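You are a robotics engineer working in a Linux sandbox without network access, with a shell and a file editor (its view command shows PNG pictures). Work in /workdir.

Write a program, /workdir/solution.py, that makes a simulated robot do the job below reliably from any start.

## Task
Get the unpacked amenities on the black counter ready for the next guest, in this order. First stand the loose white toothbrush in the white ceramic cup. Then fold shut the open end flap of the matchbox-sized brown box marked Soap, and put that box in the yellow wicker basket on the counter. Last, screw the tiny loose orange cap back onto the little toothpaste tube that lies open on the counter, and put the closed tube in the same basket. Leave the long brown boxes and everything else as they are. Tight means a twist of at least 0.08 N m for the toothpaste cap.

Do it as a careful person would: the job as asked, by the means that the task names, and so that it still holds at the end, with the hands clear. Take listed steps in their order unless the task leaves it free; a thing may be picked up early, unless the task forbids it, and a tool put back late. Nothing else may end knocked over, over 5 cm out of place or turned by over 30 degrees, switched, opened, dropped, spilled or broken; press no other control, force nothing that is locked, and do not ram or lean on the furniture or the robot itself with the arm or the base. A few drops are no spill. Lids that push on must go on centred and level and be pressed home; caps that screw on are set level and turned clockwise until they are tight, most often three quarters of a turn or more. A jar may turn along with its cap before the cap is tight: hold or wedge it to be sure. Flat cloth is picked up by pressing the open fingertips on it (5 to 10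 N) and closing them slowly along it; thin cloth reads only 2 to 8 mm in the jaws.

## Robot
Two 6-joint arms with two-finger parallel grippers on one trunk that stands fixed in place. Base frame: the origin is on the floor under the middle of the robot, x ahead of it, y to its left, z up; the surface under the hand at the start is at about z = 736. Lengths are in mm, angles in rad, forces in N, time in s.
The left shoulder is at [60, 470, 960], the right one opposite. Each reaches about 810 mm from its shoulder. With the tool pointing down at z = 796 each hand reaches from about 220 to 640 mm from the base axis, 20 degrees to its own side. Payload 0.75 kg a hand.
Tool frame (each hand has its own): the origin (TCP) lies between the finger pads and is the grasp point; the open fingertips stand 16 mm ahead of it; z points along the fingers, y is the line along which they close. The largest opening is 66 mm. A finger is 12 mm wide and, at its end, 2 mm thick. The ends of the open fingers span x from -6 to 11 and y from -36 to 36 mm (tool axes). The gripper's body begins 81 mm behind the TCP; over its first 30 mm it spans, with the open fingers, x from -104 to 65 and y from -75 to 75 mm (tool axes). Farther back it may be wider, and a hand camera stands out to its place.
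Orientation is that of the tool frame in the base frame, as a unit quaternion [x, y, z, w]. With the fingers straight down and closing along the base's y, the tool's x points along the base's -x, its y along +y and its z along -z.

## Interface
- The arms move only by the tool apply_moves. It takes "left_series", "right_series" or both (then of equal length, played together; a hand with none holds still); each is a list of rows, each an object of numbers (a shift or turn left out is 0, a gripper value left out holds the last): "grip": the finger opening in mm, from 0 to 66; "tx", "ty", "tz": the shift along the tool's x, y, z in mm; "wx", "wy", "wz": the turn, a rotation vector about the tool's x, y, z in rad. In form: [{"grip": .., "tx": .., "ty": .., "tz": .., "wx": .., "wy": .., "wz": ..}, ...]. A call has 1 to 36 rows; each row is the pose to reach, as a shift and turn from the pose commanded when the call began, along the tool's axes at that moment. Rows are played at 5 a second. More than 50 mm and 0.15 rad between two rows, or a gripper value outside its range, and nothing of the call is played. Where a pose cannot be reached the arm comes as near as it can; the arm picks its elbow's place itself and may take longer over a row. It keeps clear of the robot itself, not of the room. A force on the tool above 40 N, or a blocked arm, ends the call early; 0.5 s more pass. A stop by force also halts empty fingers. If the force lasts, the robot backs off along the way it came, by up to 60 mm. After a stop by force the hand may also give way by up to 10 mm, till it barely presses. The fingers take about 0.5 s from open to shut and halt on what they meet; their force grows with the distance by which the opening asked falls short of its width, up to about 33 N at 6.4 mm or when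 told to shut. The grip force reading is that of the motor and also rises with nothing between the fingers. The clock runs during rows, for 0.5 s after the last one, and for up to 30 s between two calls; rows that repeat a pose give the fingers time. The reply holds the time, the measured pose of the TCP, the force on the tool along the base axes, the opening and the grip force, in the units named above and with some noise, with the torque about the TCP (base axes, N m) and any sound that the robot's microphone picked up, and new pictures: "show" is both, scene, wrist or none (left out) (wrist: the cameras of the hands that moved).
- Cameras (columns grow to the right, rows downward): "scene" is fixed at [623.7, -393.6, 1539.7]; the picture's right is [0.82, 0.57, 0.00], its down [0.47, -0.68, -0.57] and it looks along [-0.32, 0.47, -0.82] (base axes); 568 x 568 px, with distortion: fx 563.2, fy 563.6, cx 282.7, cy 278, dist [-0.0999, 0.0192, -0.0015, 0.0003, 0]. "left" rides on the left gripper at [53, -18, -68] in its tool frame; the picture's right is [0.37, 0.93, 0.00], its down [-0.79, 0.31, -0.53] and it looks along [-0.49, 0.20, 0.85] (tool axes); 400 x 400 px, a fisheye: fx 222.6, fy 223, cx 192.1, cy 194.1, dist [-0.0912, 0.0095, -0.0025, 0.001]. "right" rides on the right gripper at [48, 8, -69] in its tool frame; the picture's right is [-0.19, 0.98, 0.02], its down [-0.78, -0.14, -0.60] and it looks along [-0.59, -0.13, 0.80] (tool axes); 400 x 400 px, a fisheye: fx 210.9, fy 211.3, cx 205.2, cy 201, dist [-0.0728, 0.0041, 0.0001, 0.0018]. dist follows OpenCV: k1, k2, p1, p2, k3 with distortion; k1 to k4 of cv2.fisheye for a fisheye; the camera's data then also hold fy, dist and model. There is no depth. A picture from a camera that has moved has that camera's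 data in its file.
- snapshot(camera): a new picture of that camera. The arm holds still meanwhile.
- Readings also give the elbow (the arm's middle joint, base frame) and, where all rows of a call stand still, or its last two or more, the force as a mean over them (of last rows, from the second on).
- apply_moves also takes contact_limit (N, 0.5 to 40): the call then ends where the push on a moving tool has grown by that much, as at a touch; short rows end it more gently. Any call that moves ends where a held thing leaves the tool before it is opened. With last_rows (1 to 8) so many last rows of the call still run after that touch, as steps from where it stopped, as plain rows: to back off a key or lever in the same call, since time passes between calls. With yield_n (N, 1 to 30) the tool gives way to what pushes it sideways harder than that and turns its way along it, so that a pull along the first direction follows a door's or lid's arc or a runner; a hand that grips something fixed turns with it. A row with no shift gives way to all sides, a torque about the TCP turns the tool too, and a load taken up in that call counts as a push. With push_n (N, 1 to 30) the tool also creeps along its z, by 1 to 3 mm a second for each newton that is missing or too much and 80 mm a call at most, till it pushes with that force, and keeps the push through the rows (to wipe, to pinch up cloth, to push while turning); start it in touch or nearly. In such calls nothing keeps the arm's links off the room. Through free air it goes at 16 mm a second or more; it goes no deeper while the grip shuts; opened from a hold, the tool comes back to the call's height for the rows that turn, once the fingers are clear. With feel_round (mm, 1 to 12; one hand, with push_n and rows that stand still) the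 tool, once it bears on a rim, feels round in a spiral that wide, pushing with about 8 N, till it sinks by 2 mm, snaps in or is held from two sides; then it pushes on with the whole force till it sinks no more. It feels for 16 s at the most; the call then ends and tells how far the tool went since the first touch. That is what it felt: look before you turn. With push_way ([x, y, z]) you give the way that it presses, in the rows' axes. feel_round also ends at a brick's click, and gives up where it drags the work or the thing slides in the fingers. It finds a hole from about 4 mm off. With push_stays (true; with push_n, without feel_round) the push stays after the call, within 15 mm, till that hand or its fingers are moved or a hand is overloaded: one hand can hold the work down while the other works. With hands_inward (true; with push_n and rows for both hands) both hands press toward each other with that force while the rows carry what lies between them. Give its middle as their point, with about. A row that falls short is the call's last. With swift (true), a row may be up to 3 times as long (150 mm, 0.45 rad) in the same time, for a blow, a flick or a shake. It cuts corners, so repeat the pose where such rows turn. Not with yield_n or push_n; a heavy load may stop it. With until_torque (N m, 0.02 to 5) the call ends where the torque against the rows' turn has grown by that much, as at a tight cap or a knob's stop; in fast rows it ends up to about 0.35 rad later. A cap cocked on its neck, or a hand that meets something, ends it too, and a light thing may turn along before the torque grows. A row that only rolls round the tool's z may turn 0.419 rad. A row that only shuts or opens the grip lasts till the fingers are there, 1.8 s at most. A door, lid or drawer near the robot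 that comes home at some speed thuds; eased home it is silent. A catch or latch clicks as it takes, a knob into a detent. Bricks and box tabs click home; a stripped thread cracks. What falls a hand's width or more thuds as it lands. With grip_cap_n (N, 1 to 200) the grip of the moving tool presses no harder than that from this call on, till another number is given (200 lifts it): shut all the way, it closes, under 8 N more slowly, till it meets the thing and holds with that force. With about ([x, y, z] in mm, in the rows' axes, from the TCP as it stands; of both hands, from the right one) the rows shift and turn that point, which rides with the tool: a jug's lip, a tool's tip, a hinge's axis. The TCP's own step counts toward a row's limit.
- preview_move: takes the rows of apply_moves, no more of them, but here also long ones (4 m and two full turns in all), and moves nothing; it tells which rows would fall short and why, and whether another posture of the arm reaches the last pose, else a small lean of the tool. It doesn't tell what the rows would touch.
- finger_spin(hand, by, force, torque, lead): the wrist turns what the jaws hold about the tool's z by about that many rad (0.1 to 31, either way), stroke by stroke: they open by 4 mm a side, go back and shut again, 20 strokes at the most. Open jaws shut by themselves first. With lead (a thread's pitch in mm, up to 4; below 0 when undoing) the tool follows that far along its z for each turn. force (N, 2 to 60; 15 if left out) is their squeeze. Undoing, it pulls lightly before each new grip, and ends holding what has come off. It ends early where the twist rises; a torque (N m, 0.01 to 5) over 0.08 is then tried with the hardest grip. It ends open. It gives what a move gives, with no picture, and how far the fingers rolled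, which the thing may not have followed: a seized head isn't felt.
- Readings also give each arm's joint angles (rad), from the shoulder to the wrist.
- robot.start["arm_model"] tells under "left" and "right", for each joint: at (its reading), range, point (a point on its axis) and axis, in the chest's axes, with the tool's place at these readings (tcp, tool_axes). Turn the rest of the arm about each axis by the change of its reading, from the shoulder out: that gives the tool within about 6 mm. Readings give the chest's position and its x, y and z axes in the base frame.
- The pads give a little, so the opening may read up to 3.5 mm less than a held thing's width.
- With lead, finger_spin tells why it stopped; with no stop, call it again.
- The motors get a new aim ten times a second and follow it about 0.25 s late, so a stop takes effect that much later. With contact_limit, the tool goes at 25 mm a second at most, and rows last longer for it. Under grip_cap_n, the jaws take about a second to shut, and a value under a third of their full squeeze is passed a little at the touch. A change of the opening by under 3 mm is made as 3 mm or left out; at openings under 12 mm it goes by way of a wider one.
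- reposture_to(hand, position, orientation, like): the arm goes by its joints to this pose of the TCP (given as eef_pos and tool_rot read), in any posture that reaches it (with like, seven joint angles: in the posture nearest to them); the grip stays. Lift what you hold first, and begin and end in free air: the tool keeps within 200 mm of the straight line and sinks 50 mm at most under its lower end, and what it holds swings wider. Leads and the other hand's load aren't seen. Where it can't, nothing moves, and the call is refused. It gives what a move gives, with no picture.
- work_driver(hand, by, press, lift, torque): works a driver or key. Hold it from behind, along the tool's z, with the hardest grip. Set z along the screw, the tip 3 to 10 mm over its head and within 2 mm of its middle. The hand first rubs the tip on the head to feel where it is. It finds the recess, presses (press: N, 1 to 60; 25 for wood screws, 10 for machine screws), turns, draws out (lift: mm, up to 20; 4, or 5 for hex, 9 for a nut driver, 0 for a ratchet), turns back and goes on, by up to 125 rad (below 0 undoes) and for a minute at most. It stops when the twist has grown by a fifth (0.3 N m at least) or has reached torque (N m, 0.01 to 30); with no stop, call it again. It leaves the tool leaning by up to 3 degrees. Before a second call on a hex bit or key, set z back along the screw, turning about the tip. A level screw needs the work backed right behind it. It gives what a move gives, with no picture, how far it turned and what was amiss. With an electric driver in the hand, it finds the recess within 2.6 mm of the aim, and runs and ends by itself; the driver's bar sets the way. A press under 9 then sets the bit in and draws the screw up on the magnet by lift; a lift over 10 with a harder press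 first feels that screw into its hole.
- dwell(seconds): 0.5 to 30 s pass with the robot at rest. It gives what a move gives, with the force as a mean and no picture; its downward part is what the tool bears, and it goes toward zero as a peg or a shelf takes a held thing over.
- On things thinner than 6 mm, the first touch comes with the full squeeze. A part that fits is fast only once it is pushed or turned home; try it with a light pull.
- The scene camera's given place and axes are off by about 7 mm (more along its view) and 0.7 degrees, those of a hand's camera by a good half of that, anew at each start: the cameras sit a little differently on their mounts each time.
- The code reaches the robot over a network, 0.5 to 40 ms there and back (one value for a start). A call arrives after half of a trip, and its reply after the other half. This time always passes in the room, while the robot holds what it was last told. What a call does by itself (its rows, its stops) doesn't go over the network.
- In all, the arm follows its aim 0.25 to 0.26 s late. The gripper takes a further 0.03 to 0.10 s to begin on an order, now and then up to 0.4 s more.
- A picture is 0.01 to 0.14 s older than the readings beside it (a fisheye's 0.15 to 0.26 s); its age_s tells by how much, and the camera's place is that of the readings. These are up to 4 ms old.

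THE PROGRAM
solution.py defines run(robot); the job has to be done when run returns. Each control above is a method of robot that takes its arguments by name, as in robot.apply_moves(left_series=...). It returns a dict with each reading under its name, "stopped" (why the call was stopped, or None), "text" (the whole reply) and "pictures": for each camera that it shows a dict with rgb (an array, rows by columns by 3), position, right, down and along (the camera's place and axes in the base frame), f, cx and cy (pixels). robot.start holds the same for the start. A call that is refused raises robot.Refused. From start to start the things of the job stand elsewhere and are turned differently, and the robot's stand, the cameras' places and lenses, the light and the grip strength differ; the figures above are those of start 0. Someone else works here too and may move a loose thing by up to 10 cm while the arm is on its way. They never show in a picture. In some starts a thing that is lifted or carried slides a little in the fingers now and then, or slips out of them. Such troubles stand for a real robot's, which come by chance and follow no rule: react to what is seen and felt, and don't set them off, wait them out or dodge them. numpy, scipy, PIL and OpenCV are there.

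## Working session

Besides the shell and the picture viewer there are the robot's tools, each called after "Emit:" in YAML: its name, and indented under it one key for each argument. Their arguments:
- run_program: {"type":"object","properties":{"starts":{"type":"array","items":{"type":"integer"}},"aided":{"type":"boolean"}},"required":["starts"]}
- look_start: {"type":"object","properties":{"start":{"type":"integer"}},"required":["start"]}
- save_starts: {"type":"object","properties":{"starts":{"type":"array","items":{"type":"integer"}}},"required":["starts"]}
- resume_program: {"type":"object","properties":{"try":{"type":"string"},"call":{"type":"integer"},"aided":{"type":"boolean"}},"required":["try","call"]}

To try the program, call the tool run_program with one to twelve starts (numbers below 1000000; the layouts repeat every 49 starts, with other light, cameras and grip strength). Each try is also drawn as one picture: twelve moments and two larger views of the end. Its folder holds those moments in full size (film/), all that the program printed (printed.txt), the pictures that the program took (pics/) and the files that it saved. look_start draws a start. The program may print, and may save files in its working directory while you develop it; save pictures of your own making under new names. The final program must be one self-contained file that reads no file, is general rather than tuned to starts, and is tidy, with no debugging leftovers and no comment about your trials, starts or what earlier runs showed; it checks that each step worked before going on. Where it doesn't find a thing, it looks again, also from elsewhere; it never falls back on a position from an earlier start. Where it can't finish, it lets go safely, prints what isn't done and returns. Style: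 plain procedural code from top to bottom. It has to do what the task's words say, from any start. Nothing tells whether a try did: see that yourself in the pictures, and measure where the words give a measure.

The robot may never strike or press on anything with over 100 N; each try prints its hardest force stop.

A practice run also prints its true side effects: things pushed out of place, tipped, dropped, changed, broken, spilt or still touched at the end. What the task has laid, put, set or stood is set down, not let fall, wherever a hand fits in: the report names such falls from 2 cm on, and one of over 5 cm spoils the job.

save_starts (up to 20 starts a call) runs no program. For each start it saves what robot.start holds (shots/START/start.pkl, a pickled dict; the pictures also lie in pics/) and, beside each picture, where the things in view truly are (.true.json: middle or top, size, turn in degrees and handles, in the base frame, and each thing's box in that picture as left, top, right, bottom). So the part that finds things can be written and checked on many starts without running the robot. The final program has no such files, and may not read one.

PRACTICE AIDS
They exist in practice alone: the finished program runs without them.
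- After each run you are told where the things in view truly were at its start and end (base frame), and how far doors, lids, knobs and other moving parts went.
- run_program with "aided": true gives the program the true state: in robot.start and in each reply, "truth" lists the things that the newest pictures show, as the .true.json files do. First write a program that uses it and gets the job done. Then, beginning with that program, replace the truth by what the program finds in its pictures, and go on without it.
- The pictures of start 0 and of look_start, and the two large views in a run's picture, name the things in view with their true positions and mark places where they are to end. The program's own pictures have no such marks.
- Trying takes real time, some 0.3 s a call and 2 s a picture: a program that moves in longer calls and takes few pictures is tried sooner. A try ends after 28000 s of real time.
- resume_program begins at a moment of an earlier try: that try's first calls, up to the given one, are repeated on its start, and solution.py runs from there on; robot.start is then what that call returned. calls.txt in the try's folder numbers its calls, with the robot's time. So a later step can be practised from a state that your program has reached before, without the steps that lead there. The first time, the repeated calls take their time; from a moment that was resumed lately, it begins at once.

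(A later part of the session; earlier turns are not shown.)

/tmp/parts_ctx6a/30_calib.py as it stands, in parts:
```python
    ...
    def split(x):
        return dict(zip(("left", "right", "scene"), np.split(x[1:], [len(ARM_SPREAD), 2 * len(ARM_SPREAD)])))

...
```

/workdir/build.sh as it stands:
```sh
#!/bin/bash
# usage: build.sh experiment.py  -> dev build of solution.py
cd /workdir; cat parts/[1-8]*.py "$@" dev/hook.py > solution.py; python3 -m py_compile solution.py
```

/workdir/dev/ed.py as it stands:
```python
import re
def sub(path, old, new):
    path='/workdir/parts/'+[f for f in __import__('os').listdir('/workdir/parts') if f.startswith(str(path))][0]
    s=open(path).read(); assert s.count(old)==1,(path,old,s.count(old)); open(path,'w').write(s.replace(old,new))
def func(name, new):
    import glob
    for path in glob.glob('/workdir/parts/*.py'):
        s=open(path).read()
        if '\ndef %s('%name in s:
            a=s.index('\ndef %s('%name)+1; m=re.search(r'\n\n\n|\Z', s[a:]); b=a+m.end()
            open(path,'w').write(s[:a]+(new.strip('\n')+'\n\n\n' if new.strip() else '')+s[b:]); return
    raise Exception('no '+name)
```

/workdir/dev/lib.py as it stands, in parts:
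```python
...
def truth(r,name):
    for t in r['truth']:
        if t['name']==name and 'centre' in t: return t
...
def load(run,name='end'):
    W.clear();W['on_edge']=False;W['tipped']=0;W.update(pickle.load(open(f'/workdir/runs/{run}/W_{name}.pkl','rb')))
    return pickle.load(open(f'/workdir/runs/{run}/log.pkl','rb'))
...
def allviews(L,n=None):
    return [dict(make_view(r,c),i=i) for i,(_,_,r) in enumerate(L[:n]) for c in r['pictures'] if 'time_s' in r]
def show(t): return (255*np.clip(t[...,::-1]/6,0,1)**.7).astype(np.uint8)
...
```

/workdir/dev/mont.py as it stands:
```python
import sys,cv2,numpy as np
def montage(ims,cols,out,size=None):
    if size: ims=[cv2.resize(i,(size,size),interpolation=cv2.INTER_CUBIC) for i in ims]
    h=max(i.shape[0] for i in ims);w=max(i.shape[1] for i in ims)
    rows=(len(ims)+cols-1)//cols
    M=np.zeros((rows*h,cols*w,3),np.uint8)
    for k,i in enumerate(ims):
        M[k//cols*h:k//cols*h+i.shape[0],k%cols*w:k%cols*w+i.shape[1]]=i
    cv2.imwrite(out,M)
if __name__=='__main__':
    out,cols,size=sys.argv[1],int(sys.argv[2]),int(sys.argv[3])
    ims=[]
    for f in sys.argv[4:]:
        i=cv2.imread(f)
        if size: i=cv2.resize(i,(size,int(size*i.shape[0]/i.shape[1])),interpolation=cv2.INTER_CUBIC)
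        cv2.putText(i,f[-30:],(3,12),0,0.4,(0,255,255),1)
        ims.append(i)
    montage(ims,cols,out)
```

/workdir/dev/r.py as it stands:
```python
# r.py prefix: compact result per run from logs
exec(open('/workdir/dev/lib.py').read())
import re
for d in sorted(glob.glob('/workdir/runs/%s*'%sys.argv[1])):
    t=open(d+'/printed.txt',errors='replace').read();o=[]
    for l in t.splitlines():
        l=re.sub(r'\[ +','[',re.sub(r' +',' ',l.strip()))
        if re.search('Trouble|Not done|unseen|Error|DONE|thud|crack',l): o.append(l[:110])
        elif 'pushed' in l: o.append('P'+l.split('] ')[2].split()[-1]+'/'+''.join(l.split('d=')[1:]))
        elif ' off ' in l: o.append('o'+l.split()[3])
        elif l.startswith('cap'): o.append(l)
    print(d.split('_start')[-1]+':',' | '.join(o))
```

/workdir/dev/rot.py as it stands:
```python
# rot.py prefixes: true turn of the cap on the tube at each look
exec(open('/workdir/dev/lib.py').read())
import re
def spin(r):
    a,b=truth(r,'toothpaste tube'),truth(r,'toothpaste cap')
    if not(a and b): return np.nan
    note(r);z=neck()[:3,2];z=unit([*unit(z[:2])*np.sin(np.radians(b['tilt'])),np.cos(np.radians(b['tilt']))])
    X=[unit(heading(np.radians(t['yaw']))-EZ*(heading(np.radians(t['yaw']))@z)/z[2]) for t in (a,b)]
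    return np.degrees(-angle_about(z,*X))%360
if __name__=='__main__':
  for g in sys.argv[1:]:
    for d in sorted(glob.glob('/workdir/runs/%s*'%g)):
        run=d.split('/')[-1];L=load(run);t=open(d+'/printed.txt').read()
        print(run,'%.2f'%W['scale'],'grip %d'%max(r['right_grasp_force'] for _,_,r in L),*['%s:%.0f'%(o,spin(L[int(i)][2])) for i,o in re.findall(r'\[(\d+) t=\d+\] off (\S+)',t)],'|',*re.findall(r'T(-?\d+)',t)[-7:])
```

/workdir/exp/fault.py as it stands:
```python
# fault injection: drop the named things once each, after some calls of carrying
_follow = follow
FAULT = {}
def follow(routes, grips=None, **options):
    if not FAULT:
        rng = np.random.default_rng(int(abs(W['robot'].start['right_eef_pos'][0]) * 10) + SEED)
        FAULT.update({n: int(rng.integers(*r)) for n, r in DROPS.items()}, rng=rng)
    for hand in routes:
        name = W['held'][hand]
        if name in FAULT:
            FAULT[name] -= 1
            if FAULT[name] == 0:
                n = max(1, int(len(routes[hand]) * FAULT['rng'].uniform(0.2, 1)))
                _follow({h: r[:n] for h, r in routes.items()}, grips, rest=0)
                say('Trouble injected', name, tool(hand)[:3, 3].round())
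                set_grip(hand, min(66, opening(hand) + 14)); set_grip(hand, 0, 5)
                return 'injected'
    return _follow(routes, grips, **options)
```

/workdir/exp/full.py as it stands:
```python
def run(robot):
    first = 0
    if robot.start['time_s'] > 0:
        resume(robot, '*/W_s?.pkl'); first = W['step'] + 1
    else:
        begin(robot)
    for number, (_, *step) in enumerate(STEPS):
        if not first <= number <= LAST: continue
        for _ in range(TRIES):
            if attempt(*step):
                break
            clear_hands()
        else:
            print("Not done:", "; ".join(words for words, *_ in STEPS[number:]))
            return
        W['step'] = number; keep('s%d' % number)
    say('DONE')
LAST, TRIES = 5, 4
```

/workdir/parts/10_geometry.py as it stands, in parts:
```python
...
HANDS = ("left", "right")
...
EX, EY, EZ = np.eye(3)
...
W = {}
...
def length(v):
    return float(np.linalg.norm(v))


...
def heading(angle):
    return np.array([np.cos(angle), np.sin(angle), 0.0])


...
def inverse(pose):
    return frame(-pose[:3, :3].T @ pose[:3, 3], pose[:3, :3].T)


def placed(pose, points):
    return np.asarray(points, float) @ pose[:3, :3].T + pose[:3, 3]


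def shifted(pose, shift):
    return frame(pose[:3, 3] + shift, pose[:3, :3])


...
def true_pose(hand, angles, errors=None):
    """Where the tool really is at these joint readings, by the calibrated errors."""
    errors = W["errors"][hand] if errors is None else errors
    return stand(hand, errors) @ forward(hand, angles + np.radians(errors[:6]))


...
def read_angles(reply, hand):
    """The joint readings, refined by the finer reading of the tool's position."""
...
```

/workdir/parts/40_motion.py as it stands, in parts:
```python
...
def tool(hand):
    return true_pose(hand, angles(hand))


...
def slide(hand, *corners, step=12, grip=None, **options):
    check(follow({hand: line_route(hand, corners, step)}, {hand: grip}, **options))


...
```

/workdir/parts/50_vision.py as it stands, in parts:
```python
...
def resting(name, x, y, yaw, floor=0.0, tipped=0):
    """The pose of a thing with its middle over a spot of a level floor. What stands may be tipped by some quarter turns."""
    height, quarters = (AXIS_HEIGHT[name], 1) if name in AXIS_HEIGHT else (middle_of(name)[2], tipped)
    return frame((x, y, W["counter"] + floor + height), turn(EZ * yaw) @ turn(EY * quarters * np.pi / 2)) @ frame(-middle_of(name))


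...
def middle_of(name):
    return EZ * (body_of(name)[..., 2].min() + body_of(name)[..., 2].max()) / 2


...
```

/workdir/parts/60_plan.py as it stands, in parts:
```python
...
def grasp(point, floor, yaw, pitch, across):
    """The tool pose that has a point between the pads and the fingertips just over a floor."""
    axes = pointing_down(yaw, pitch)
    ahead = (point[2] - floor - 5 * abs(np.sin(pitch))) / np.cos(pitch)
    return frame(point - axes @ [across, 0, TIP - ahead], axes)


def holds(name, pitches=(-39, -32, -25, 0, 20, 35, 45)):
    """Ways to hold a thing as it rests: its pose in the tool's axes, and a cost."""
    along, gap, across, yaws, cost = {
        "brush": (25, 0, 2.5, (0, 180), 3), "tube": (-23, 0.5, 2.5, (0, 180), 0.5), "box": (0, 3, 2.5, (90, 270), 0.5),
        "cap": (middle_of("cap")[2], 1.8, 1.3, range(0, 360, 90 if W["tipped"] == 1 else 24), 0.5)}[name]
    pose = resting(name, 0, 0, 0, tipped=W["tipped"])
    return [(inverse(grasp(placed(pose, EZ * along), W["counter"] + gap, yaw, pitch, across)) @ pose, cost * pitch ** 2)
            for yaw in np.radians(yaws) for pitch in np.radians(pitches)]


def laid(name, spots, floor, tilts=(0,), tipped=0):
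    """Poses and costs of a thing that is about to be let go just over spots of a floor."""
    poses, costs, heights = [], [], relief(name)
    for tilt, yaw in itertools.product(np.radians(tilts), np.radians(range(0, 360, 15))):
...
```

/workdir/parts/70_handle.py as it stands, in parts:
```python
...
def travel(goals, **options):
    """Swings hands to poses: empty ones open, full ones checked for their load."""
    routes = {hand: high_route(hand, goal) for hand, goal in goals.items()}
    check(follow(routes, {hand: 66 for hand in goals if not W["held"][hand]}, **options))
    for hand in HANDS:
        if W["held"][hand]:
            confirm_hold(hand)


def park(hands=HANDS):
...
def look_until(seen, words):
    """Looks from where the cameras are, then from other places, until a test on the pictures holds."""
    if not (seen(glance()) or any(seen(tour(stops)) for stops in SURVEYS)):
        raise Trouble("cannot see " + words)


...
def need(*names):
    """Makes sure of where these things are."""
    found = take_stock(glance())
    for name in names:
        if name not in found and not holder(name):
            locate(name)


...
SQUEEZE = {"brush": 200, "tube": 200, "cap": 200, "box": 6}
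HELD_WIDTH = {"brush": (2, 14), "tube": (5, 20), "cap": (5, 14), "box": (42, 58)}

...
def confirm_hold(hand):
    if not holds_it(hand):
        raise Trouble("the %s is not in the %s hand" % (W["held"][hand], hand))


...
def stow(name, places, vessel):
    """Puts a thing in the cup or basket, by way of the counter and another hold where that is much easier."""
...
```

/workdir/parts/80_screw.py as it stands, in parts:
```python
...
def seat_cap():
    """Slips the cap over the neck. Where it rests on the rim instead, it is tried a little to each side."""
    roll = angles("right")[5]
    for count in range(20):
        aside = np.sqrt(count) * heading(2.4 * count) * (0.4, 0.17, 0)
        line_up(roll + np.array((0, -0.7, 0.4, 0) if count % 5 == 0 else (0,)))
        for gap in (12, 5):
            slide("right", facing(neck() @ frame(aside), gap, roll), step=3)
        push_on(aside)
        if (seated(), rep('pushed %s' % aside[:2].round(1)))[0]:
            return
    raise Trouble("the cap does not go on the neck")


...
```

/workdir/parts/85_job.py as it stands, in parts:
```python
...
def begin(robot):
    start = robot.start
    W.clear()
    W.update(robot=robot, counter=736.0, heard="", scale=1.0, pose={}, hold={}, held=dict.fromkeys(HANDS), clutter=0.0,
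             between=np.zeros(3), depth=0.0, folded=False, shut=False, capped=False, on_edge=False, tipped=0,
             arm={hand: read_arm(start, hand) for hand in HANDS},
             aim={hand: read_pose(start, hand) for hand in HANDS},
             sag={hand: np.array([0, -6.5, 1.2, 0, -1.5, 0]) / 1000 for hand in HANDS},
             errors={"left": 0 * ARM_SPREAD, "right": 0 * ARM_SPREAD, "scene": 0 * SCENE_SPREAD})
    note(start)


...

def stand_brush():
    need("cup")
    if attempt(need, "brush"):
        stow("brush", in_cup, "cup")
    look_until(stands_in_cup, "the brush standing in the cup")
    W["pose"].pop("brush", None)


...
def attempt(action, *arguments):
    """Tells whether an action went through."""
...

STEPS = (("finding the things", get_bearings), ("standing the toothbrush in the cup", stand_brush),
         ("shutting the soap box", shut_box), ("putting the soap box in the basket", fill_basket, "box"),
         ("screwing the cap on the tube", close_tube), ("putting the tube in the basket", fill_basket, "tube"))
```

```bash
cd /workdir && cat > dev/sl.py <<'E'
exec(open('/workdir/dev/lib.py').read())
for g in sys.argv[1:]:
  for d in sorted(glob.glob('/workdir/runs/%s*'%g)):
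    run=d.split('/')[-1];L=load(run);o=[]
    for n in ('toothbrush','soap box','toothpaste tube'):
        last=None;ref={};worst=0
        for i,(_,k,r) in enumerate(L):
            t=truth(r,n) if r['pictures'] else None
            if t: last=np.array(t['centre'])
            for h in HANDS:
                g_=k.get(h+'_series',[{}])[-1].get('grip')
                if last is None: continue
                rel=placed(inverse(true_pose(h,read_angles(r,h))),last)
                if g_==0 and h not in ref and length(rel)<(45 if n=='toothbrush' else 22): ref[h]=rel,true_pose(h,read_angles(r,h))[:3,:3]
                elif g_: ref.pop(h,None)
                elif t and h in ref and length(rel-ref[h][0])>worst: worst=length(rel-ref[h][0]);wi=i
        o.append('%.0f'%worst+('@%d'%wi if worst>9 else ''))
    print(run.replace('_start',':'),*o,end=' | ')
E
python3 dev/sl.py 039 044 045 047; python3 - <<'E'
exec(open('/workdir/dev/ed.py').read())
sub(80,"heading(2.4 * count) * (0.4, 0.17, 0)","heading(2.4 * count) * (0.4, 0.17, 0) - 0.3 * EX")
E
cat > exp/e34.py <<'E'
SEED, DROPS = 0, {'brush': (2, 4), 'box': (1, 4), 'tube': (1, 4)}
E
./build.sh exp/full.py exp/fault.py exp/e34.py
```

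```text
039:10 5 4 2 | 039:12 7 4 5 | 039:16 9 13@66 7 | 039:5 6 6 6 | 044:0 5 16@62 7 | 044:1 6 5 3 | 044:11 13@30 10@79 0 | 044:17 2 6 3 | 044:18 2 4 2 | 044:2 1 3 2 | 044:61 2 0 0 | 044:7 3 5 2 | 045:0 5 16@61 9 | 045:11 13@42 14@91 8 | 045:3 6 3 3 | 045:4 3 2 3 | 045:6 4 3 3 | 045:61 5 2 1 | 045:8 4 4 2 | 045:9 12@25 3 5 | 047:13 2 2 2 | 047:14 2 3 1 | 047:15 12@26 2 2 | 047:19 4 1 5 | 047:6 4 3 3 | 047:61 3 1 6 | 
```

Emit:
run_program:
  starts: [54,56,57,59,65]
  aided: true

```text
start 54: the program ran to its end; ended at 142 s after 55 calls; force stops 0; side effects: none; picture: runs/051_start54/film.png
truly, at the start (base frame, mm): toothbrush middle [479.0, -102.0, 741.0], turned -177.0 degrees; toothbrush cup top [621.0, -127.0, 740.0], turned -97.0 degrees; right end flap middle [361.0, 164.0, 757.0], turned to 146.8 degrees (shut 0.0, open 165.0); soap box middle [355.0, 194.0, 742.0], turned -80.0 degrees; counter basket middle [553.0, 89.0, 769.0], turned 19.0 degrees; toothpaste tube middle [393.0, 2.0, 741.0], turned 4.0 degrees; toothpaste cap middle [353.0, -25.0, 740.0], turned -75.0 degrees; toothbrush cup middle [621.0, -127.0, 784.0], turned -97.0 degrees; left end flap middle [351.0, 219.0, 742.0], turned to -0.0 degrees (shut 0.0, open 165.0); small steel bin middle [593.0, -353.0, 826.0], turned -126.0 degrees; left end flap middle [701.0, -58.0, 740.0], turned to -0.0 degrees (shut 0.0, open 165.0); comb box middle [705.0, -154.0, 740.0], turned 92.0 degrees
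truly, at the end (base frame, mm): toothbrush middle [636.0, -123.0, 821.0], turned 12.0 degrees; toothbrush cup top [621.0, -127.0, 740.0], turned -97.0 degrees; right end flap middle [361.0, 164.0, 757.0], turned to 146.8 degrees (shut 0.0, open 165.0); soap box middle [355.0, 194.0, 742.0], turned -80.0 degrees; counter basket middle [553.0, 89.0, 769.0], turned 19.0 degrees; toothpaste tube middle [393.0, 2.0, 741.0], turned 4.0 degrees; left end flap middle [351.0, 219.0, 742.0], turned to -0.0 degrees (shut 0.0, open 165.0); soap bar middle [355.0, 194.0, 742.0], turned -80.0 degrees; toothpaste cap middle [353.0, -25.0, 740.0], turned -75.0 degrees; small steel bin middle [593.0, -353.0, 826.0], turned -126.0 degrees; shampoo bottle cap middle [631.0, 284.0, 802.0], turned -96.0 degrees; lotion bottle cap middle [607.0, 431.0, 802.0], turned -58.0 degrees; small shampoo bottle middle [631.0, 284.0, 770.0], turned -96.0 degrees; toothbrush cup middle [621.0, -127.0, 784.0], turned -97.0 degrees; body wash bottle cap middle [641.0, 364.0, 802.0], turned -114.0 degrees; small lotion bottle middle [607.0, 431.0, 770.0], turned -58.0 degrees
truly, parts that move: right end flap turns from 0 (shut) to 165 (open) degrees: 146.8 at the start, 146.8 to 146.8 on the way, 146.8 at the end; left end flap turns from 0 (shut) to 165 (open) degrees: -0 at the start, -0 to -0 on the way, -0 at the end; left end flap turns from 0 (shut) to 165 (open) degrees: -0 at the start, -0 to -0 on the way, -0 at the end; left end flap turns from 0 (shut) to 165 (open) degrees: -0 at the start, -0 to -0 on the way, -0 at the end; right end flap turns from 0 (shut) to 165 (open) degrees: 146.8 at the start, 146.8 to 146.8 on the way, 146.8 at the end; right end flap turns from 0 (shut) to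 165 (open) degrees: -0 at the start, -0 to -0 on the way, -0 at the end; spray bottle trigger turns from 0 (shut) to 20 (open) degrees: -0 at the start, -0 to -0 on the way, -0 at the end

start 56: the program ran to its end; ended at 163 s after 58 calls; force stops 0; side effects: none; picture: runs/051_start56/film.png
truly, at the start (base frame, mm): toothbrush middle [365.0, -212.0, 735.0], turned -153.0 degrees; toothbrush cup top [595.0, -193.0, 735.0], turned -83.0 degrees; right end flap middle [353.0, 98.0, 749.0], turned to 118.2 degrees (shut 0.0, open 165.0); soap box middle [351.0, 131.0, 737.0], turned -87.0 degrees; counter basket middle [502.0, -10.0, 764.0], turned 19.0 degrees; toothpaste tube middle [373.0, -75.0, 735.0], turned 6.0 degrees; toothpaste cap middle [339.0, -108.0, 734.0], turned -58.0 degrees; toothbrush cup middle [595.0, -193.0, 779.0], turned -83.0 degrees; shampoo bottle cap middle [611.0, 213.0, 797.0], turned -69.0 degrees
truly, at the end (base frame, mm): toothbrush middle [546.0, -236.0, 732.0], turned -87.0 degrees; toothbrush cup top [595.0, -193.0, 735.0], turned -83.0 degrees; right end flap middle [353.0, 98.0, 749.0], turned to 118.2 degrees (shut 0.0, open 165.0); soap box middle [351.0, 131.0, 737.0], turned -87.0 degrees; counter basket middle [502.0, -10.0, 764.0], turned 19.0 degrees; toothpaste tube middle [373.0, -75.0, 735.0], turned 6.0 degrees; left end flap middle [350.0, 157.0, 736.0], turned to -0.0 degrees (shut 0.0, open 165.0); toothpaste cap middle [339.0, -108.0, 734.0], turned -58.0 degrees; body wash bottle cap middle [596.0, 295.0, 797.0], turned -67.0 degrees; lotion bottle cap middle [579.0, 362.0, 797.0], turned -62.0 degrees; shampoo bottle cap middle [611.0, 213.0, 797.0], turned -69.0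 degrees; toothbrush cup middle [595.0, -193.0, 779.0], turned -83.0 degrees; small body wash bottle middle [596.0, 295.0, 765.0], turned -67.0 degrees; small lotion bottle middle [579.0, 362.0, 765.0], turned -62.0 degrees; small shampoo bottle middle [611.0, 213.0, 765.0], turned -69.0 degrees; small steel bin middle [605.0, -475.0, 818.0], turned -48.0 degrees
truly, parts that move: right end flap turns from 0 (shut) to 165 (open) degrees: 118.2 at the start, 118.2 to 118.2 on the way, 118.2 at the end; left end flap turns from 0 (shut) to 165 (open) degrees: -0 at the start, -0 to -0 on the way, -0 at the end; left end flap turns from 0 (shut) to 165 (open) degrees: -0 at the start, -0 to -0 on the way, -0 at the end; left end flap turns from 0 (shut) to 165 (open) degrees: -0 at the start, -0 to -0 on the way, -0 at the end; right end flap turns from 0 (shut) to 165 (open) degrees: 118.2 at the start, 118.2 to 118.2 on the way, 118.2 at the end; right end flap turns from 0 (shut) to 165 (open) degrees: -0 at the start, -0 to -0 on the way, -0 at the end

start 57: the program ran to its end; ended at 527 s after 243 calls; force stops 0; side effects: soap box was dropped, not set down; soap box was let fall 7 cm into its place; picture: runs/051_start57/film.png
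truly, at the start (base frame, mm): toothbrush middle [387.0, -154.0, 740.0], turned -8.0 degrees; toothbrush cup top [585.0, -196.0, 739.0], turned -100.0 degrees; right end flap middle [352.0, 120.0, 755.0], turned to 129.3 degrees (shut 0.0, open 165.0); soap box middle [345.0, 152.0, 741.0], turned -78.0 degrees; counter basket middle [524.0, 1.0, 768.0], turned -170.0 degrees; toothpaste tube middle [359.0, -57.0, 740.0], turned 4.0 degrees; toothpaste cap middle [324.0, -70.0, 739.0], turned -75.0 degrees; shampoo bottle cap middle [589.0, 228.0, 801.0], turned -93.0 degrees; toothbrush cup middle [585.0, -196.0, 783.0], turned -100.0 degrees; body wash bottle cap middle [600.0, 309.0, 801.0], turned -98.0 degrees; small shampoo bottle middle [589.0, 228.0, 769.0], turned -93.0 degrees; lotion bottle cap middle [595.0, 361.0, 801.0], turned -5.0 degrees; small body wash bottle middle [600.0, 309.0, 769.0], turned -98.0 degrees; small lotion bottle middle [595.0, 361.0, 769.0], turned -5.0 degrees
truly, at the end (base frame, mm): toothbrush middle [600.0, -199.0, 819.0], turned -10.0 degrees; toothbrush cup top [585.0, -196.0, 739.0], turned -100.0 degrees; right end flap middle [503.0, 36.0, 748.0], turned to -0.0 degrees (shut 0.0, open 165.0); soap box middle [478.0, 29.0, 748.0], turned 16.0 degrees; counter basket middle [524.0, 1.0, 768.0], turned -170.0 degrees; toothpaste tube middle [543.0, 15.0, 747.0], turned 32.0 degrees; shampoo bottle cap middle [589.0, 228.0, 801.0], turned -93.0 degrees; toothbrush cup middle [585.0, -196.0, 783.0], turned -100.0 degrees; body wash bottle cap middle [600.0, 309.0, 801.0], turned -98.0 degrees; lotion bottle cap middle [595.0, 361.0, 801.0], turned -5.0 degrees; small shampoo bottle middle [589.0, 228.0, 769.0],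 turned -93.0 degrees; small body wash bottle middle [600.0, 309.0, 769.0], turned -98.0 degrees; small lotion bottle middle [595.0, 361.0, 769.0], turned -5.0 degrees; toothpaste cap middle [558.0, -10.0, 747.0], turned 32.0 degrees; small steel bin middle [641.0, -435.0, 826.0], turned -37.0 degrees; comb box middle [668.0, -215.0, 739.0], turned 96.0 degrees
truly, parts that move: right end flap turns from 0 (shut) to 165 (open) degrees: 129.3 at the start, -0 to 129.3 on the way, -0 at the end; left end flap turns from 0 (shut) to 165 (open) degrees: -0 at the start, -0 to -0 on the way, -0 at the end; right end flap turns from 0 (shut) to 165 (open) degrees: 129.3 at the start, 129.3 to 129.3 on the way, 129.3 at the end; right end flap turns from 0 (shut) to 165 (open) degrees: -0 at the start, -0 to -0 on the way, -0 at the end; left end flap turns from 0 (shut) to 165 (open) degrees: -0 at the start, -0 to -0 on the way, -0 at the end; left end flap turns from 0 (shut) to 165 (open) degrees: -0 at the start, -0 to -0 on the way, -0 at the end; spray bottle trigger turns from 0 (shut) to 20 (open) degrees: -0 at the start, -0 to -0 on the way, -0 at the end; right end flap turns from 0 (shut) to 165 (open) degrees: -0 at the start, -0 to -0 on the way, -0 at the end

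start 59: the program ran to its end; ended at 598 s after 274 calls; force stops 0; side effects: none; picture: runs/051_start59/film.png
truly, at the start (base frame, mm): toothbrush middle [471.0, -219.0, 744.0], turned 151.0 degrees; toothbrush cup top [631.0, -248.0, 744.0], turned -71.0 degrees; right end flap middle [391.0, 88.0, 762.0], turned to 150.7 degrees (shut 0.0, open 165.0); soap box middle [399.0, 118.0, 746.0], turned -105.0 degrees; counter basket middle [570.0, -8.0, 773.0], turned 19.0 degrees; toothpaste tube middle [414.0, -90.0, 744.0], turned 1.0 degrees; soap bar middle [399.0, 118.0, 745.0], turned -105.0 degrees; toothpaste cap middle [378.0, -111.0, 743.0], turned -105.0 degrees; shampoo bottle cap middle [666.0, 182.0, 806.0], turned -59.0 degrees; body wash bottle cap middle [663.0, 251.0, 806.0], turned -126.0 degrees; small shampoo bottle middle [666.0, 182.0, 774.0], turned -59.0 degrees; small body wash bottle middle [663.0, 251.0, 774.0], turned -126.0 degrees; lotion bottle cap middle [670.0, 326.0, 806.0], turned -65.0 degrees
truly, at the end (base frame, mm): toothbrush middle [642.0, -236.0, 824.0], turned 42.0 degrees; toothbrush cup top [631.0, -248.0, 744.0], turned -71.0 degrees; right end flap middle [519.0, -12.0, 752.0], turned to -0.0 degrees (shut 0.0, open 165.0); soap box middle [542.0, 1.0, 753.0], turned -151.0 degrees; counter basket middle [570.0, -8.0, 773.0], turned 18.0 degrees; toothpaste tube middle [579.0, -36.0, 751.0], turned -60.0 degrees; toothbrush cup middle [631.0, -248.0, 788.0], turned -71.0 degrees; body wash bottle cap middle [663.0, 251.0, 806.0], turned -126.0 degrees; toothpaste cap middle [552.0, -51.0, 751.0], turned -60.0 degrees; shampoo bottle cap middle [666.0, 182.0, 806.0], turned -59.0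 degrees; lotion bottle cap middle [670.0, 326.0, 806.0], turned -65.0 degrees; small body wash bottle middle [663.0, 251.0, 774.0], turned -126.0 degrees; small shampoo bottle middle [666.0, 182.0, 774.0], turned -59.0 degrees; small lotion bottle middle [670.0, 326.0, 774.0], turned -65.0 degrees
truly, parts that move: right end flap turns from 0 (shut) to 165 (open) degrees: 150.7 at the start, -0 to 150.7 on the way, -0 at the end; left end flap turns from 0 (shut) to 165 (open) degrees: -0 at the start, -0 to -0 on the way, -0 at the end; left end flap turns from 0 (shut) to 165 (open) degrees: -0 at the start, -0 to -0 on the way, -0 at the end; left end flap turns from 0 (shut) to 165 (open) degrees: -0 at the start, -0 to -0 on the way, -0 at the end; right end flap turns from 0 (shut) to 165 (open) degrees: 150.7 at the start, 150.7 to 150.7 on the way, 150.7 at the end; right end flap turns from 0 (shut) to 165 (open) degrees: -0 at the start, -0 to -0 on the way, -0 at the end; spray bottle trigger turns from 0 (shut) to 20 (open) degrees: -0 at the start, -0 to -0 on the way, -0 at the end; left end flap turns from 0 (shut) to 165 (open) degrees: -0 at the start, -0 to -0 on the way, -0 at the end

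start 65: the program ran to its end; ended at 131 s after 52 calls; force stops 0; side effects: toothbrush was dropped, not set down; picture: runs/051_start65/film.png
truly, at the start (base frame, mm): toothbrush middle [446.0, -121.0, 737.0], turned 157.0 degrees; toothbrush cup top [614.0, -170.0, 737.0], turned -89.0 degrees; right end flap middle [382.0, 138.0, 751.0], turned to 120.9 degrees (shut 0.0, open 165.0); soap box middle [392.0, 170.0, 739.0], turned -109.0 degrees; counter basket middle [614.0, 64.0, 766.0], turned -21.0 degrees; toothpaste tube middle [400.0, -36.0, 738.0], turned 1.0 degrees; toothpaste cap middle [370.0, -50.0, 737.0], turned -71.0 degrees; left end flap middle [400.0, 194.0, 738.0], turned to -0.0 degrees (shut 0.0, open 165.0); toothbrush cup middle [614.0, -170.0, 781.0], turned -89.0 degrees; shampoo bottle cap middle [650.0, 234.0, 799.0], turned -67.0 degrees; small shampoo bottle middle [650.0, 234.0, 767.0], turned -67.0 degrees; body wash bottle cap middle [677.0, 302.0, 799.0], turned -34.0 degrees; lotion bottle cap middle [661.0, 377.0, 799.0], turned -84.0 degrees; small body wash bottle middle [677.0, 302.0, 767.0], turned -34.0 degrees; top drawer middle [450.0, -281.0, 591.0], slid to 0.0 (shut 0.0, open 380.0); small lotion bottle middle [661.0, 377.0, 767.0], turned -84.0 degrees
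truly, at the end (base frame, mm): toothbrush middle [649.0, -76.0, 734.0], turned 35.0 degrees; toothbrush cup top [614.0, -170.0, 737.0], turned -89.0 degrees; right end flap middle [382.0, 138.0, 751.0], turned to 120.9 degrees (shut 0.0, open 165.0); soap box middle [392.0, 170.0, 739.0], turned -109.0 degrees; counter basket middle [614.0, 64.0, 766.0], turned -21.0 degrees; toothpaste tube middle [400.0, -36.0, 738.0], turned 1.0 degrees; left end flap middle [400.0, 194.0, 738.0], turned to -0.0 degrees (shut 0.0, open 165.0); toothpaste cap middle [370.0, -50.0, 737.0], turned -71.0 degrees; toothbrush cup middle [614.0, -170.0, 781.0], turned -89.0 degrees; shampoo bottle cap middle [650.0, 234.0, 799.0], turned -67.0 degrees; small shampoo bottle middle [650.0, 234.0, 767.0], turned -67.0 degrees; body wash bottle cap middle [677.0, 302.0, 799.0], turned -34.0 degrees; small steel bin middle [634.0, -437.0, 818.0], turned -89.0 degrees; lotion bottle cap middle [661.0, 377.0, 799.0], turned -84.0 degrees; top drawer middle [450.0, -281.0, 591.0], slid to 0.0 (shut 0.0, open 380.0); small body wash bottle middle [677.0, 302.0, 767.0], turned -34.0 degrees
truly, parts that move: right end flap turns from 0 (shut) to 165 (open) degrees: 120.9 at the start, 120.9 to 120.9 on the way, 120.9 at the end; left end flap turns from 0 (shut) to 165 (open) degrees: -0 at the start, -0 to -0 on the way, -0 at the end; top drawer slides from 0 (shut) to 380 (open) mm: 0 at the start, 0 to 0 on the way, 0 at the end; left end flap turns from 0 (shut) to 165 (open) degrees: -0 at the start, -0 to -0 on the way, -0 at the end; left end flap turns from 0 (shut) to 165 (open) degrees: -0 at the start, -0 to -0 on the way, -0 at the end; right end flap turns from 0 (shut) to 165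 (open) degrees: 120.9 at the start, 120.9 to 120.9 on the way, 120.9 at the end; right end flap turns from 0 (shut) to 165 (open) degrees: -0 at the start, -0 to -0 on the way, -0 at the end; middle drawer slides from 0 (shut) to 380 (open) mm: 0 at the start, 0 to 0 on the way, 0 at the end
```

```bash
cd /workdir && python3 dev/r.py 051
```

```text
54: [28 t=91] Trouble injected brush [618. -123. 911.] | [30 t=95] Trouble: injected | [39 t=114] Trouble: no hand can get at the brush | [45 t=124] Trouble: no hand can get at the brush | [51 t=134] Trouble: no hand can get at the brush | Not done: standing the toothbrush in the cup; shutting the soap box; putting the soap box in the basket; screw
56: [24 t=83] Trouble injected brush [498. -256. 914.] | [25] {'heard': 'thud'} | [26 t=87] Trouble: injected | [35 t=108] Trouble: no hand can get at the brush | [44 t=129] Trouble: no hand can get at the brush | [53 t=151] Trouble: no hand can get at the brush | Not done: standing the toothbrush in the cup; shutting the soap box; putting the soap box in the basket; screw
57: [17 t=68] unseen brush 40 [0.03] | [18 t=69] Trouble: the brush is no longer under the hand | [36 t=106] Trouble injected brush [592. -207. 981.] | [38 t=110] Trouble: injected | [54 t=153] Trouble: cannot see the brush | [80 t=206] Trouble injected box [477. 33. 844.] | [82 t=213] Trouble: injected | cap 0 [0.95 0.79] | [110 t=278] Trouble injected tube [361. -58. 764.] | [112 t=282] Trouble: injected | cap 0 [0.95 0.78] | P-2.5/-2.4 62/63 | o-2.5 | o-4.1 | o-4.8 | [243 t=527] DONE
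59: [28 t=92] Trouble injected brush [634. -248. 907.] | [30 t=96] Trouble: injected | [48 t=142] Trouble: cannot see the brush | [73 t=189] Trouble injected box [391. 126. 787.] | [75 t=196] Trouble: injected | cap 0 [0.94 0.75] | [119 t=296] Trouble injected tube [387. -62. 818.] | [121 t=299] Trouble: injected | cap 0 [0.94 0.77] | P-2.6/-2.8 63/63 | o-3.4 | o-5.1 | o-5.3 | [274 t=598] DONE
65: [28 t=90] Trouble injected brush [535. -183. 978.] | [29] {'heard': 'thud'} | [30 t=94] Trouble: injected | [36 t=104] Trouble: no hand can get at the brush | [42 t=114] Trouble: no hand can get at the brush | [48 t=124] Trouble: no hand can get at the brush | Not done: standing the toothbrush in the cup; shutting the soap box; putting the soap box in the basket; screw
```

```bash
cd /workdir && grep -n "0.3 \* EX" parts/80* | head -2; python3 - <<'E'
exec(open('/workdir/dev/ed.py').read())
func('holds','''
def holds(name, pitches=(-39, -32, -25, 0, 20, 35, 45)):
    """Ways to hold a thing as it rests: its pose in the tool's axes, and a cost. The first place along it is the best."""
    places, gap, across, yaws, cost = {
        "brush": ((25, 48, -15, -50), 0, 2.5, (0, 180), 3),
        "tube": ((-23,), 0.5, 2.5, (0, 180), 0.5),
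        "box": ((0,), 3, 2.5, range(90, 361, 90 if W["shut"] else 180), 0.5),
        "cap": ((middle_of("cap")[2],), 1.8, 1.3, range(0, 360, 90 if W["tipped"] == 1 else 24), 0.5)}[name]
    pose = resting(name, 0, 0, 0, tipped=W["tipped"])
    return [(inverse(grasp(placed(pose, EZ * along), W["counter"] + gap, yaw, pitch, across)) @ pose,
             cost * pitch ** 2 + 8 * (along != places[0]))
            for along, yaw, pitch in itertools.product(places, np.radians(yaws), np.radians(pitches))]
''')
sub(70,'"box": (42, 58)','"box": (30, 58)')
sub(70,'''    confirm_hold(hand)
    slide(hand, shifted(tool(hand), EZ * 60))''','''    confirm_hold(hand)
    W["lifted"].add(name)
    slide(hand, shifted(tool(hand), EZ * 60))''')
sub(85,'tipped=0,','tipped=0, lifted=set(),')
func('stand_brush','''
def confirm_brush():
    look_until(stands_in_cup, "the brush standing in the cup")
    del W["pose"]["brush"]


def stand_brush():
    """Stands the brush in the cup, unless it has got there in an attempt that broke off."""
    if "brush" not in W["lifted"] or not attempt(confirm_brush):
        need("cup", "brush")
        stow("brush", in_cup, "cup")
        confirm_brush()
''')
E
cat > exp/e34.py <<'E'
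SEED, DROPS = 0, {'brush': (2, 4), 'box': (1, 4)}
LAST = 3
E
./build.sh exp/full.py exp/fault.py exp/e34.py
```

```text
185:        aside = np.sqrt(count) * heading(2.4 * count) * (0.4, 0.17, 0) - 0.3 * EX
```

Emit:
run_program:
  starts: [54,56,57,65]
  aided: true

```text
start 54: the program ran to its end; ended at 212 s after 89 calls; force stops 0; side effects: none; picture: runs/052_start54/film.png
truly, at the start (base frame, mm): toothbrush middle [479.0, -102.0, 741.0], turned -177.0 degrees; toothbrush cup top [621.0, -127.0, 740.0], turned -97.0 degrees; right end flap middle [361.0, 164.0, 757.0], turned to 146.8 degrees (shut 0.0, open 165.0); soap box middle [355.0, 194.0, 742.0], turned -80.0 degrees; counter basket middle [553.0, 89.0, 769.0], turned 19.0 degrees; toothpaste tube middle [393.0, 2.0, 741.0], turned 4.0 degrees; toothpaste cap middle [353.0, -25.0, 740.0], turned -75.0 degrees; toothbrush cup middle [621.0, -127.0, 784.0], turned -97.0 degrees; left end flap middle [351.0, 219.0, 742.0], turned to -0.0 degrees (shut 0.0, open 165.0); small steel bin middle [593.0, -353.0, 826.0], turned -126.0 degrees; left end flap middle [701.0, -58.0, 740.0], turned to -0.0 degrees (shut 0.0, open 165.0); comb box middle [705.0, -154.0, 740.0], turned 92.0 degrees
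truly, at the end (base frame, mm): toothbrush middle [643.0, -128.0, 817.0], turned 7.0 degrees; toothbrush cup top [621.0, -127.0, 740.0], turned -97.0 degrees; soap box middle [524.0, 95.0, 749.0], turned -150.0 degrees; counter basket middle [553.0, 89.0, 769.0], turned 19.0 degrees; toothpaste tube middle [393.0, 2.0, 741.0], turned 4.0 degrees; toothpaste cap middle [353.0, -25.0, 740.0], turned -75.0 degrees; small steel bin middle [593.0, -353.0, 826.0], turned -126.0 degrees; left end flap middle [546.0, 108.0, 749.0], turned to -0.0 degrees (shut 0.0, open 165.0); shampoo bottle cap middle [631.0, 284.0, 802.0], turned -96.0 degrees; toothbrush cup middle [621.0, -127.0, 784.0], turned -97.0 degrees; lotion bottle cap middle [607.0, 431.0, 802.0], turned -58.0 degrees; small shampoo bottle middle [631.0, 284.0, 770.0], turned -96.0 degrees; body wash bottle cap middle [641.0, 364.0, 802.0], turned -114.0 degrees; small lotion bottle middle [607.0, 431.0, 770.0], turned -58.0 degrees; small body wash bottle middle [641.0, 364.0, 770.0], turned -114.0 degrees
truly, parts that move: right end flap turns from 0 (shut) to 165 (open) degrees: 146.8 at the start, -0 to 146.8 on the way, -0 at the end; left end flap turns from 0 (shut) to 165 (open) degrees: -0 at the start, -0 to -0 on the way, -0 at the end; left end flap turns from 0 (shut) to 165 (open) degrees: -0 at the start, -0 to -0 on the way, -0 at the end; left end flap turns from 0 (shut) to 165 (open) degrees: -0 at the start, -0 to -0 on the way, -0 at the end; right end flap turns from 0 (shut) to 165 (open) degrees: 146.8 at the start, 146.8 to 146.8 on the way, 146.8 at the end; right end flap turns from 0 (shut) to 165 (open) degrees: -0 at the start, -0 to -0 on the way, -0 at the end; spray bottle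 trigger turns from 0 (shut) to 20 (open) degrees: -0 at the start, -0 to -0 on the way, -0 at the end; right end flap turns from 0 (shut) to 165 (open) degrees: -0 at the start, -0 to -0 on the way, -0 at the end

start 56: the program ran to its end; ended at 220 s after 88 calls; force stops 0; side effects: soap box was let fall 5 cm into its place; picture: runs/052_start56/film.png
truly, at the start (base frame, mm): toothbrush middle [365.0, -212.0, 735.0], turned -153.0 degrees; toothbrush cup top [595.0, -193.0, 735.0], turned -83.0 degrees; right end flap middle [353.0, 98.0, 749.0], turned to 118.2 degrees (shut 0.0, open 165.0); soap box middle [351.0, 131.0, 737.0], turned -87.0 degrees; counter basket middle [502.0, -10.0, 764.0], turned 19.0 degrees; toothpaste tube middle [373.0, -75.0, 735.0], turned 6.0 degrees; toothpaste cap middle [339.0, -108.0, 734.0], turned -58.0 degrees; toothbrush cup middle [595.0, -193.0, 779.0], turned -83.0 degrees; shampoo bottle cap middle [611.0, 213.0, 797.0], turned -69.0 degrees
truly, at the end (base frame, mm): toothbrush middle [534.0, -244.0, 735.0], turned -38.0 degrees; toothbrush cup top [595.0, -193.0, 735.0], turned -83.0 degrees; right end flap middle [449.0, -35.0, 743.0], turned to -0.0 degrees (shut 0.0, open 165.0); soap box middle [471.0, -22.0, 744.0], turned -151.0 degrees; counter basket middle [502.0, -10.0, 764.0], turned 19.0 degrees; toothpaste tube middle [373.0, -75.0, 735.0], turned 6.0 degrees; toothpaste cap middle [339.0, -108.0, 734.0], turned -58.0 degrees; body wash bottle cap middle [596.0, 295.0, 797.0], turned -67.0 degrees; lotion bottle cap middle [579.0, 362.0, 797.0], turned -62.0 degrees; shampoo bottle cap middle [611.0, 213.0, 797.0], turned -69.0 degrees; small body wash bottle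 middle [596.0, 295.0, 765.0], turned -67.0 degrees; toothbrush cup middle [595.0, -193.0, 779.0], turned -83.0 degrees; small lotion bottle middle [579.0, 362.0, 765.0], turned -62.0 degrees; small shampoo bottle middle [611.0, 213.0, 765.0], turned -69.0 degrees; left end flap middle [493.0, -10.0, 743.0], turned to -0.0 degrees (shut 0.0, open 165.0); small steel bin middle [605.0, -475.0, 818.0], turned -48.0 degrees
truly, parts that move: right end flap turns from 0 (shut) to 165 (open) degrees: 118.2 at the start, -0 to 118.2 on the way, -0 at the end; left end flap turns from 0 (shut) to 165 (open) degrees: -0 at the start, -0 to -0 on the way, -0 at the end; left end flap turns from 0 (shut) to 165 (open) degrees: -0 at the start, -0 to -0 on the way, -0 at the end; left end flap turns from 0 (shut) to 165 (open) degrees: -0 at the start, -0 to -0 on the way, -0 at the end; spray bottle trigger turns from 0 (shut) to 20 (open) degrees: -0 at the start, -0 to -0 on the way, -0 at the end; right end flap turns from 0 (shut) to 165 (open) degrees: -0 at the start, -0 to -0 on the way, -0 at the end; right end flap turns from 0 (shut) to 165 (open) degrees: -0 at the start, -0 to -0 on the way, -0 at the end

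start 57: the program ran to its end; ended at 290 s after 104 calls; force stops 0; side effects: none; picture: runs/052_start57/film.png
truly, at the start (base frame, mm): toothbrush middle [387.0, -154.0, 740.0], turned -8.0 degrees; toothbrush cup top [585.0, -196.0, 739.0], turned -100.0 degrees; right end flap middle [352.0, 120.0, 755.0], turned to 129.3 degrees (shut 0.0, open 165.0); soap box middle [345.0, 152.0, 741.0], turned -78.0 degrees; counter basket middle [524.0, 1.0, 768.0], turned -170.0 degrees; toothpaste tube middle [359.0, -57.0, 740.0], turned 4.0 degrees; toothpaste cap middle [324.0, -70.0, 739.0], turned -75.0 degrees; shampoo bottle cap middle [589.0, 228.0, 801.0], turned -93.0 degrees; toothbrush cup middle [585.0, -196.0, 783.0], turned -100.0 degrees; body wash bottle cap middle [600.0, 309.0, 801.0], turned -98.0 degrees; small shampoo bottle middle [589.0, 228.0, 769.0], turned -93.0 degrees; lotion bottle cap middle [595.0, 361.0, 801.0], turned -5.0 degrees; small body wash bottle middle [600.0, 309.0, 769.0], turned -98.0 degrees; small lotion bottle middle [595.0, 361.0, 769.0], turned -5.0 degrees
truly, at the end (base frame, mm): toothbrush middle [711.0, -313.0, 742.0], turned -10.0 degrees; toothbrush cup top [585.0, -195.0, 739.0], turned -100.0 degrees; right end flap middle [352.0, 120.0, 755.0], turned to 129.3 degrees (shut 0.0, open 165.0); soap box middle [345.0, 152.0, 741.0], turned -78.0 degrees; counter basket middle [524.0, 1.0, 768.0], turned -170.0 degrees; toothpaste tube middle [359.0, -57.0, 740.0], turned 4.0 degrees; left end flap middle [340.0, 177.0, 741.0], turned to -0.0 degrees (shut 0.0, open 165.0); toothpaste cap middle [324.0, -70.0, 739.0], turned -75.0 degrees; shampoo bottle cap middle [589.0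, 228.0, 801.0], turned -93.0 degrees; body wash bottle cap middle [600.0, 309.0, 801.0], turned -98.0 degrees; toothbrush cup middle [585.0, -195.0, 783.0], turned -100.0 degrees; lotion bottle cap middle [595.0, 361.0, 801.0], turned -5.0 degrees; small shampoo bottle middle [589.0, 228.0, 769.0], turned -93.0 degrees; small body wash bottle middle [600.0, 309.0, 769.0], turned -98.0 degrees; small lotion bottle middle [595.0, 361.0, 769.0], turned -5.0 degrees; small steel bin middle [649.0, -451.0, 826.0], turned -38.0 degrees
truly, parts that move: right end flap turns from 0 (shut) to 165 (open) degrees: 129.3 at the start, 129.3 to 129.3 on the way, 129.3 at the end; left end flap turns from 0 (shut) to 165 (open) degrees: -0 at the start, -0 to -0 on the way, -0 at the end; right end flap turns from 0 (shut) to 165 (open) degrees: 129.3 at the start, 129.3 to 129.3 on the way, 129.3 at the end; right end flap turns from 0 (shut) to 165 (open) degrees: -0 at the start, -0 to -0 on the way, -0 at the end; left end flap turns from 0 (shut) to 165 (open) degrees: -0 at the start, -0 to -0 on the way, -0 at the end; left end flap turns from 0 (shut) to 165 (open) degrees: -0 at the start, -0 to -0 on the way, -0 at the end; spray bottle trigger turns from 0 (shut) to 20 (open) degrees: -0 at the start, -0 to -0 on the way, -0 at the end; left end flap turns from 0 (shut) to 165 (open) degrees: -0 at the start, -0 to -0 on the way, -0 at the end

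start 65: the program ran to its end; ended at 215 s after 85 calls; force stops 0; side effects: none; picture: runs/052_start65/film.png
truly, at the start (base frame, mm): toothbrush middle [446.0, -121.0, 737.0], turned 157.0 degrees; toothbrush cup top [614.0, -170.0, 737.0], turned -89.0 degrees; right end flap middle [382.0, 138.0, 751.0], turned to 120.9 degrees (shut 0.0, open 165.0); soap box middle [392.0, 170.0, 739.0], turned -109.0 degrees; counter basket middle [614.0, 64.0, 766.0], turned -21.0 degrees; toothpaste tube middle [400.0, -36.0, 738.0], turned 1.0 degrees; toothpaste cap middle [370.0, -50.0, 737.0], turned -71.0 degrees; left end flap middle [400.0, 194.0, 738.0], turned to -0.0 degrees (shut 0.0, open 165.0); toothbrush cup middle [614.0, -170.0, 781.0], turned -89.0 degrees; shampoo bottle cap middle [650.0, 234.0, 799.0], turned -67.0 degrees; small shampoo bottle middle [650.0, 234.0, 767.0], turned -67.0 degrees; body wash bottle cap middle [677.0, 302.0, 799.0], turned -34.0 degrees; lotion bottle cap middle [661.0, 377.0, 799.0], turned -84.0 degrees; small body wash bottle middle [677.0, 302.0, 767.0], turned -34.0 degrees; top drawer middle [450.0, -281.0, 591.0], slid to 0.0 (shut 0.0, open 380.0); small lotion bottle middle [661.0, 377.0, 767.0], turned -84.0 degrees
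truly, at the end (base frame, mm): toothbrush middle [498.0, -185.0, 736.0], turned 49.0 degrees; toothbrush cup top [614.0, -170.0, 737.0], turned -89.0 degrees; right end flap middle [579.0, 47.0, 747.0], turned to -0.0 degrees (shut 0.0, open 165.0); soap box middle [586.0, 72.0, 746.0], turned -105.0 degrees; counter basket middle [614.0, 64.0, 766.0], turned -21.0 degrees; toothpaste tube middle [400.0, -36.0, 738.0], turned 1.0 degrees; toothpaste cap middle [370.0, -50.0, 737.0], turned -71.0 degrees; toothbrush cup middle [614.0, -170.0, 781.0], turned -89.0 degrees; shampoo bottle cap middle [650.0, 234.0, 799.0], turned -67.0 degrees; left end flap middle [593.0, 96.0, 747.0], turned to -0.0 degrees (shut 0.0, open 165.0); small shampoo bottle middle [650.0, 234.0, 767.0], turned -67.0 degrees; body wash bottle cap middle [677.0, 302.0, 799.0], turned -34.0 degrees; small steel bin middle [634.0, -437.0, 818.0], turned -89.0 degrees; lotion bottle cap middle [661.0, 377.0, 799.0], turned -84.0 degrees; top drawer middle [450.0, -281.0, 591.0], slid to 0.0 (shut 0.0, open 380.0); small body wash bottle middle [677.0, 302.0, 767.0], turned -34.0 degrees
truly, parts that move: right end flap turns from 0 (shut) to 165 (open) degrees: 120.9 at the start, -0 to 120.9 on the way, -0 at the end; left end flap turns from 0 (shut) to 165 (open) degrees: -0 at the start, -0 to -0 on the way, -0 at the end; top drawer slides from 0 (shut) to 380 (open) mm: 0 at the start, 0 to 0 on the way, 0 at the end; left end flap turns from 0 (shut) to 165 (open) degrees: -0 at the start, -0 to -0 on the way, -0 at the end; left end flap turns from 0 (shut) to 165 (open) degrees: -0 at the start, -0 to -0 on the way, -0 at the end; right end flap turns from 0 (shut) to 165 (open) degrees: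 120.9 at the start, 120.9 to 120.9 on the way, 120.9 at the end; right end flap turns from 0 (shut) to 165 (open) degrees: -0 at the start, -0 to -0 on the way, -0 at the end; middle drawer slides from 0 (shut) to 380 (open) mm: 0 at the start, 0 to 0 on the way, 0 at the end
```

```bash
cd /workdir && python3 dev/r.py $(ls runs | tail -1 | cut -c1-3)
```

```text
54: [27 t=90] Trouble injected brush [621. -118. 950.] | [28] {'heard': 'thud'} | [29 t=93] Trouble: injected | [64 t=160] Trouble injected box [524. 97. 809.] | [66 t=166] Trouble: injected | [89 t=212] DONE
56: [24 t=85] Trouble injected brush [575. -232. 965.] | [26 t=88] Trouble: injected | [63 t=163] Trouble injected box [467. 3. 811.] | [65 t=170] Trouble: injected | [88 t=220] DONE
57: [23 t=82] Trouble injected brush [555. -242. 957.] | [24] {'heard': 'thud'} | [25 t=86] Trouble: injected | [39 t=121] Trouble: cannot see the brush standing in the cup | [51 t=158] unseen brush 20 [0.44] | [52 t=159] Trouble: the brush is no longer under the hand | [68 t=201] Trouble: cannot see the brush standing in the cup | [74 t=217] unseen brush 20 [0.43] | [75 t=218] Trouble: the brush is no longer under the hand | [91 t=260] Trouble: cannot see the brush standing in the cup | [97 t=275] unseen brush 20 [0.43] | [98 t=276] Trouble: the brush is no longer under the hand | Not done: standing the toothbrush in the cup; shutting the soap box; putting the soap box in the basket; screw
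65: [27 t=91] Trouble injected brush [442. -233. 974.] | [28] {'heard': 'thud'} | [29 t=94] Trouble: injected | [60 t=158] Trouble injected box [501. 129. 842.] | [62 t=165] Trouble: injected | [85 t=215] DONE
```

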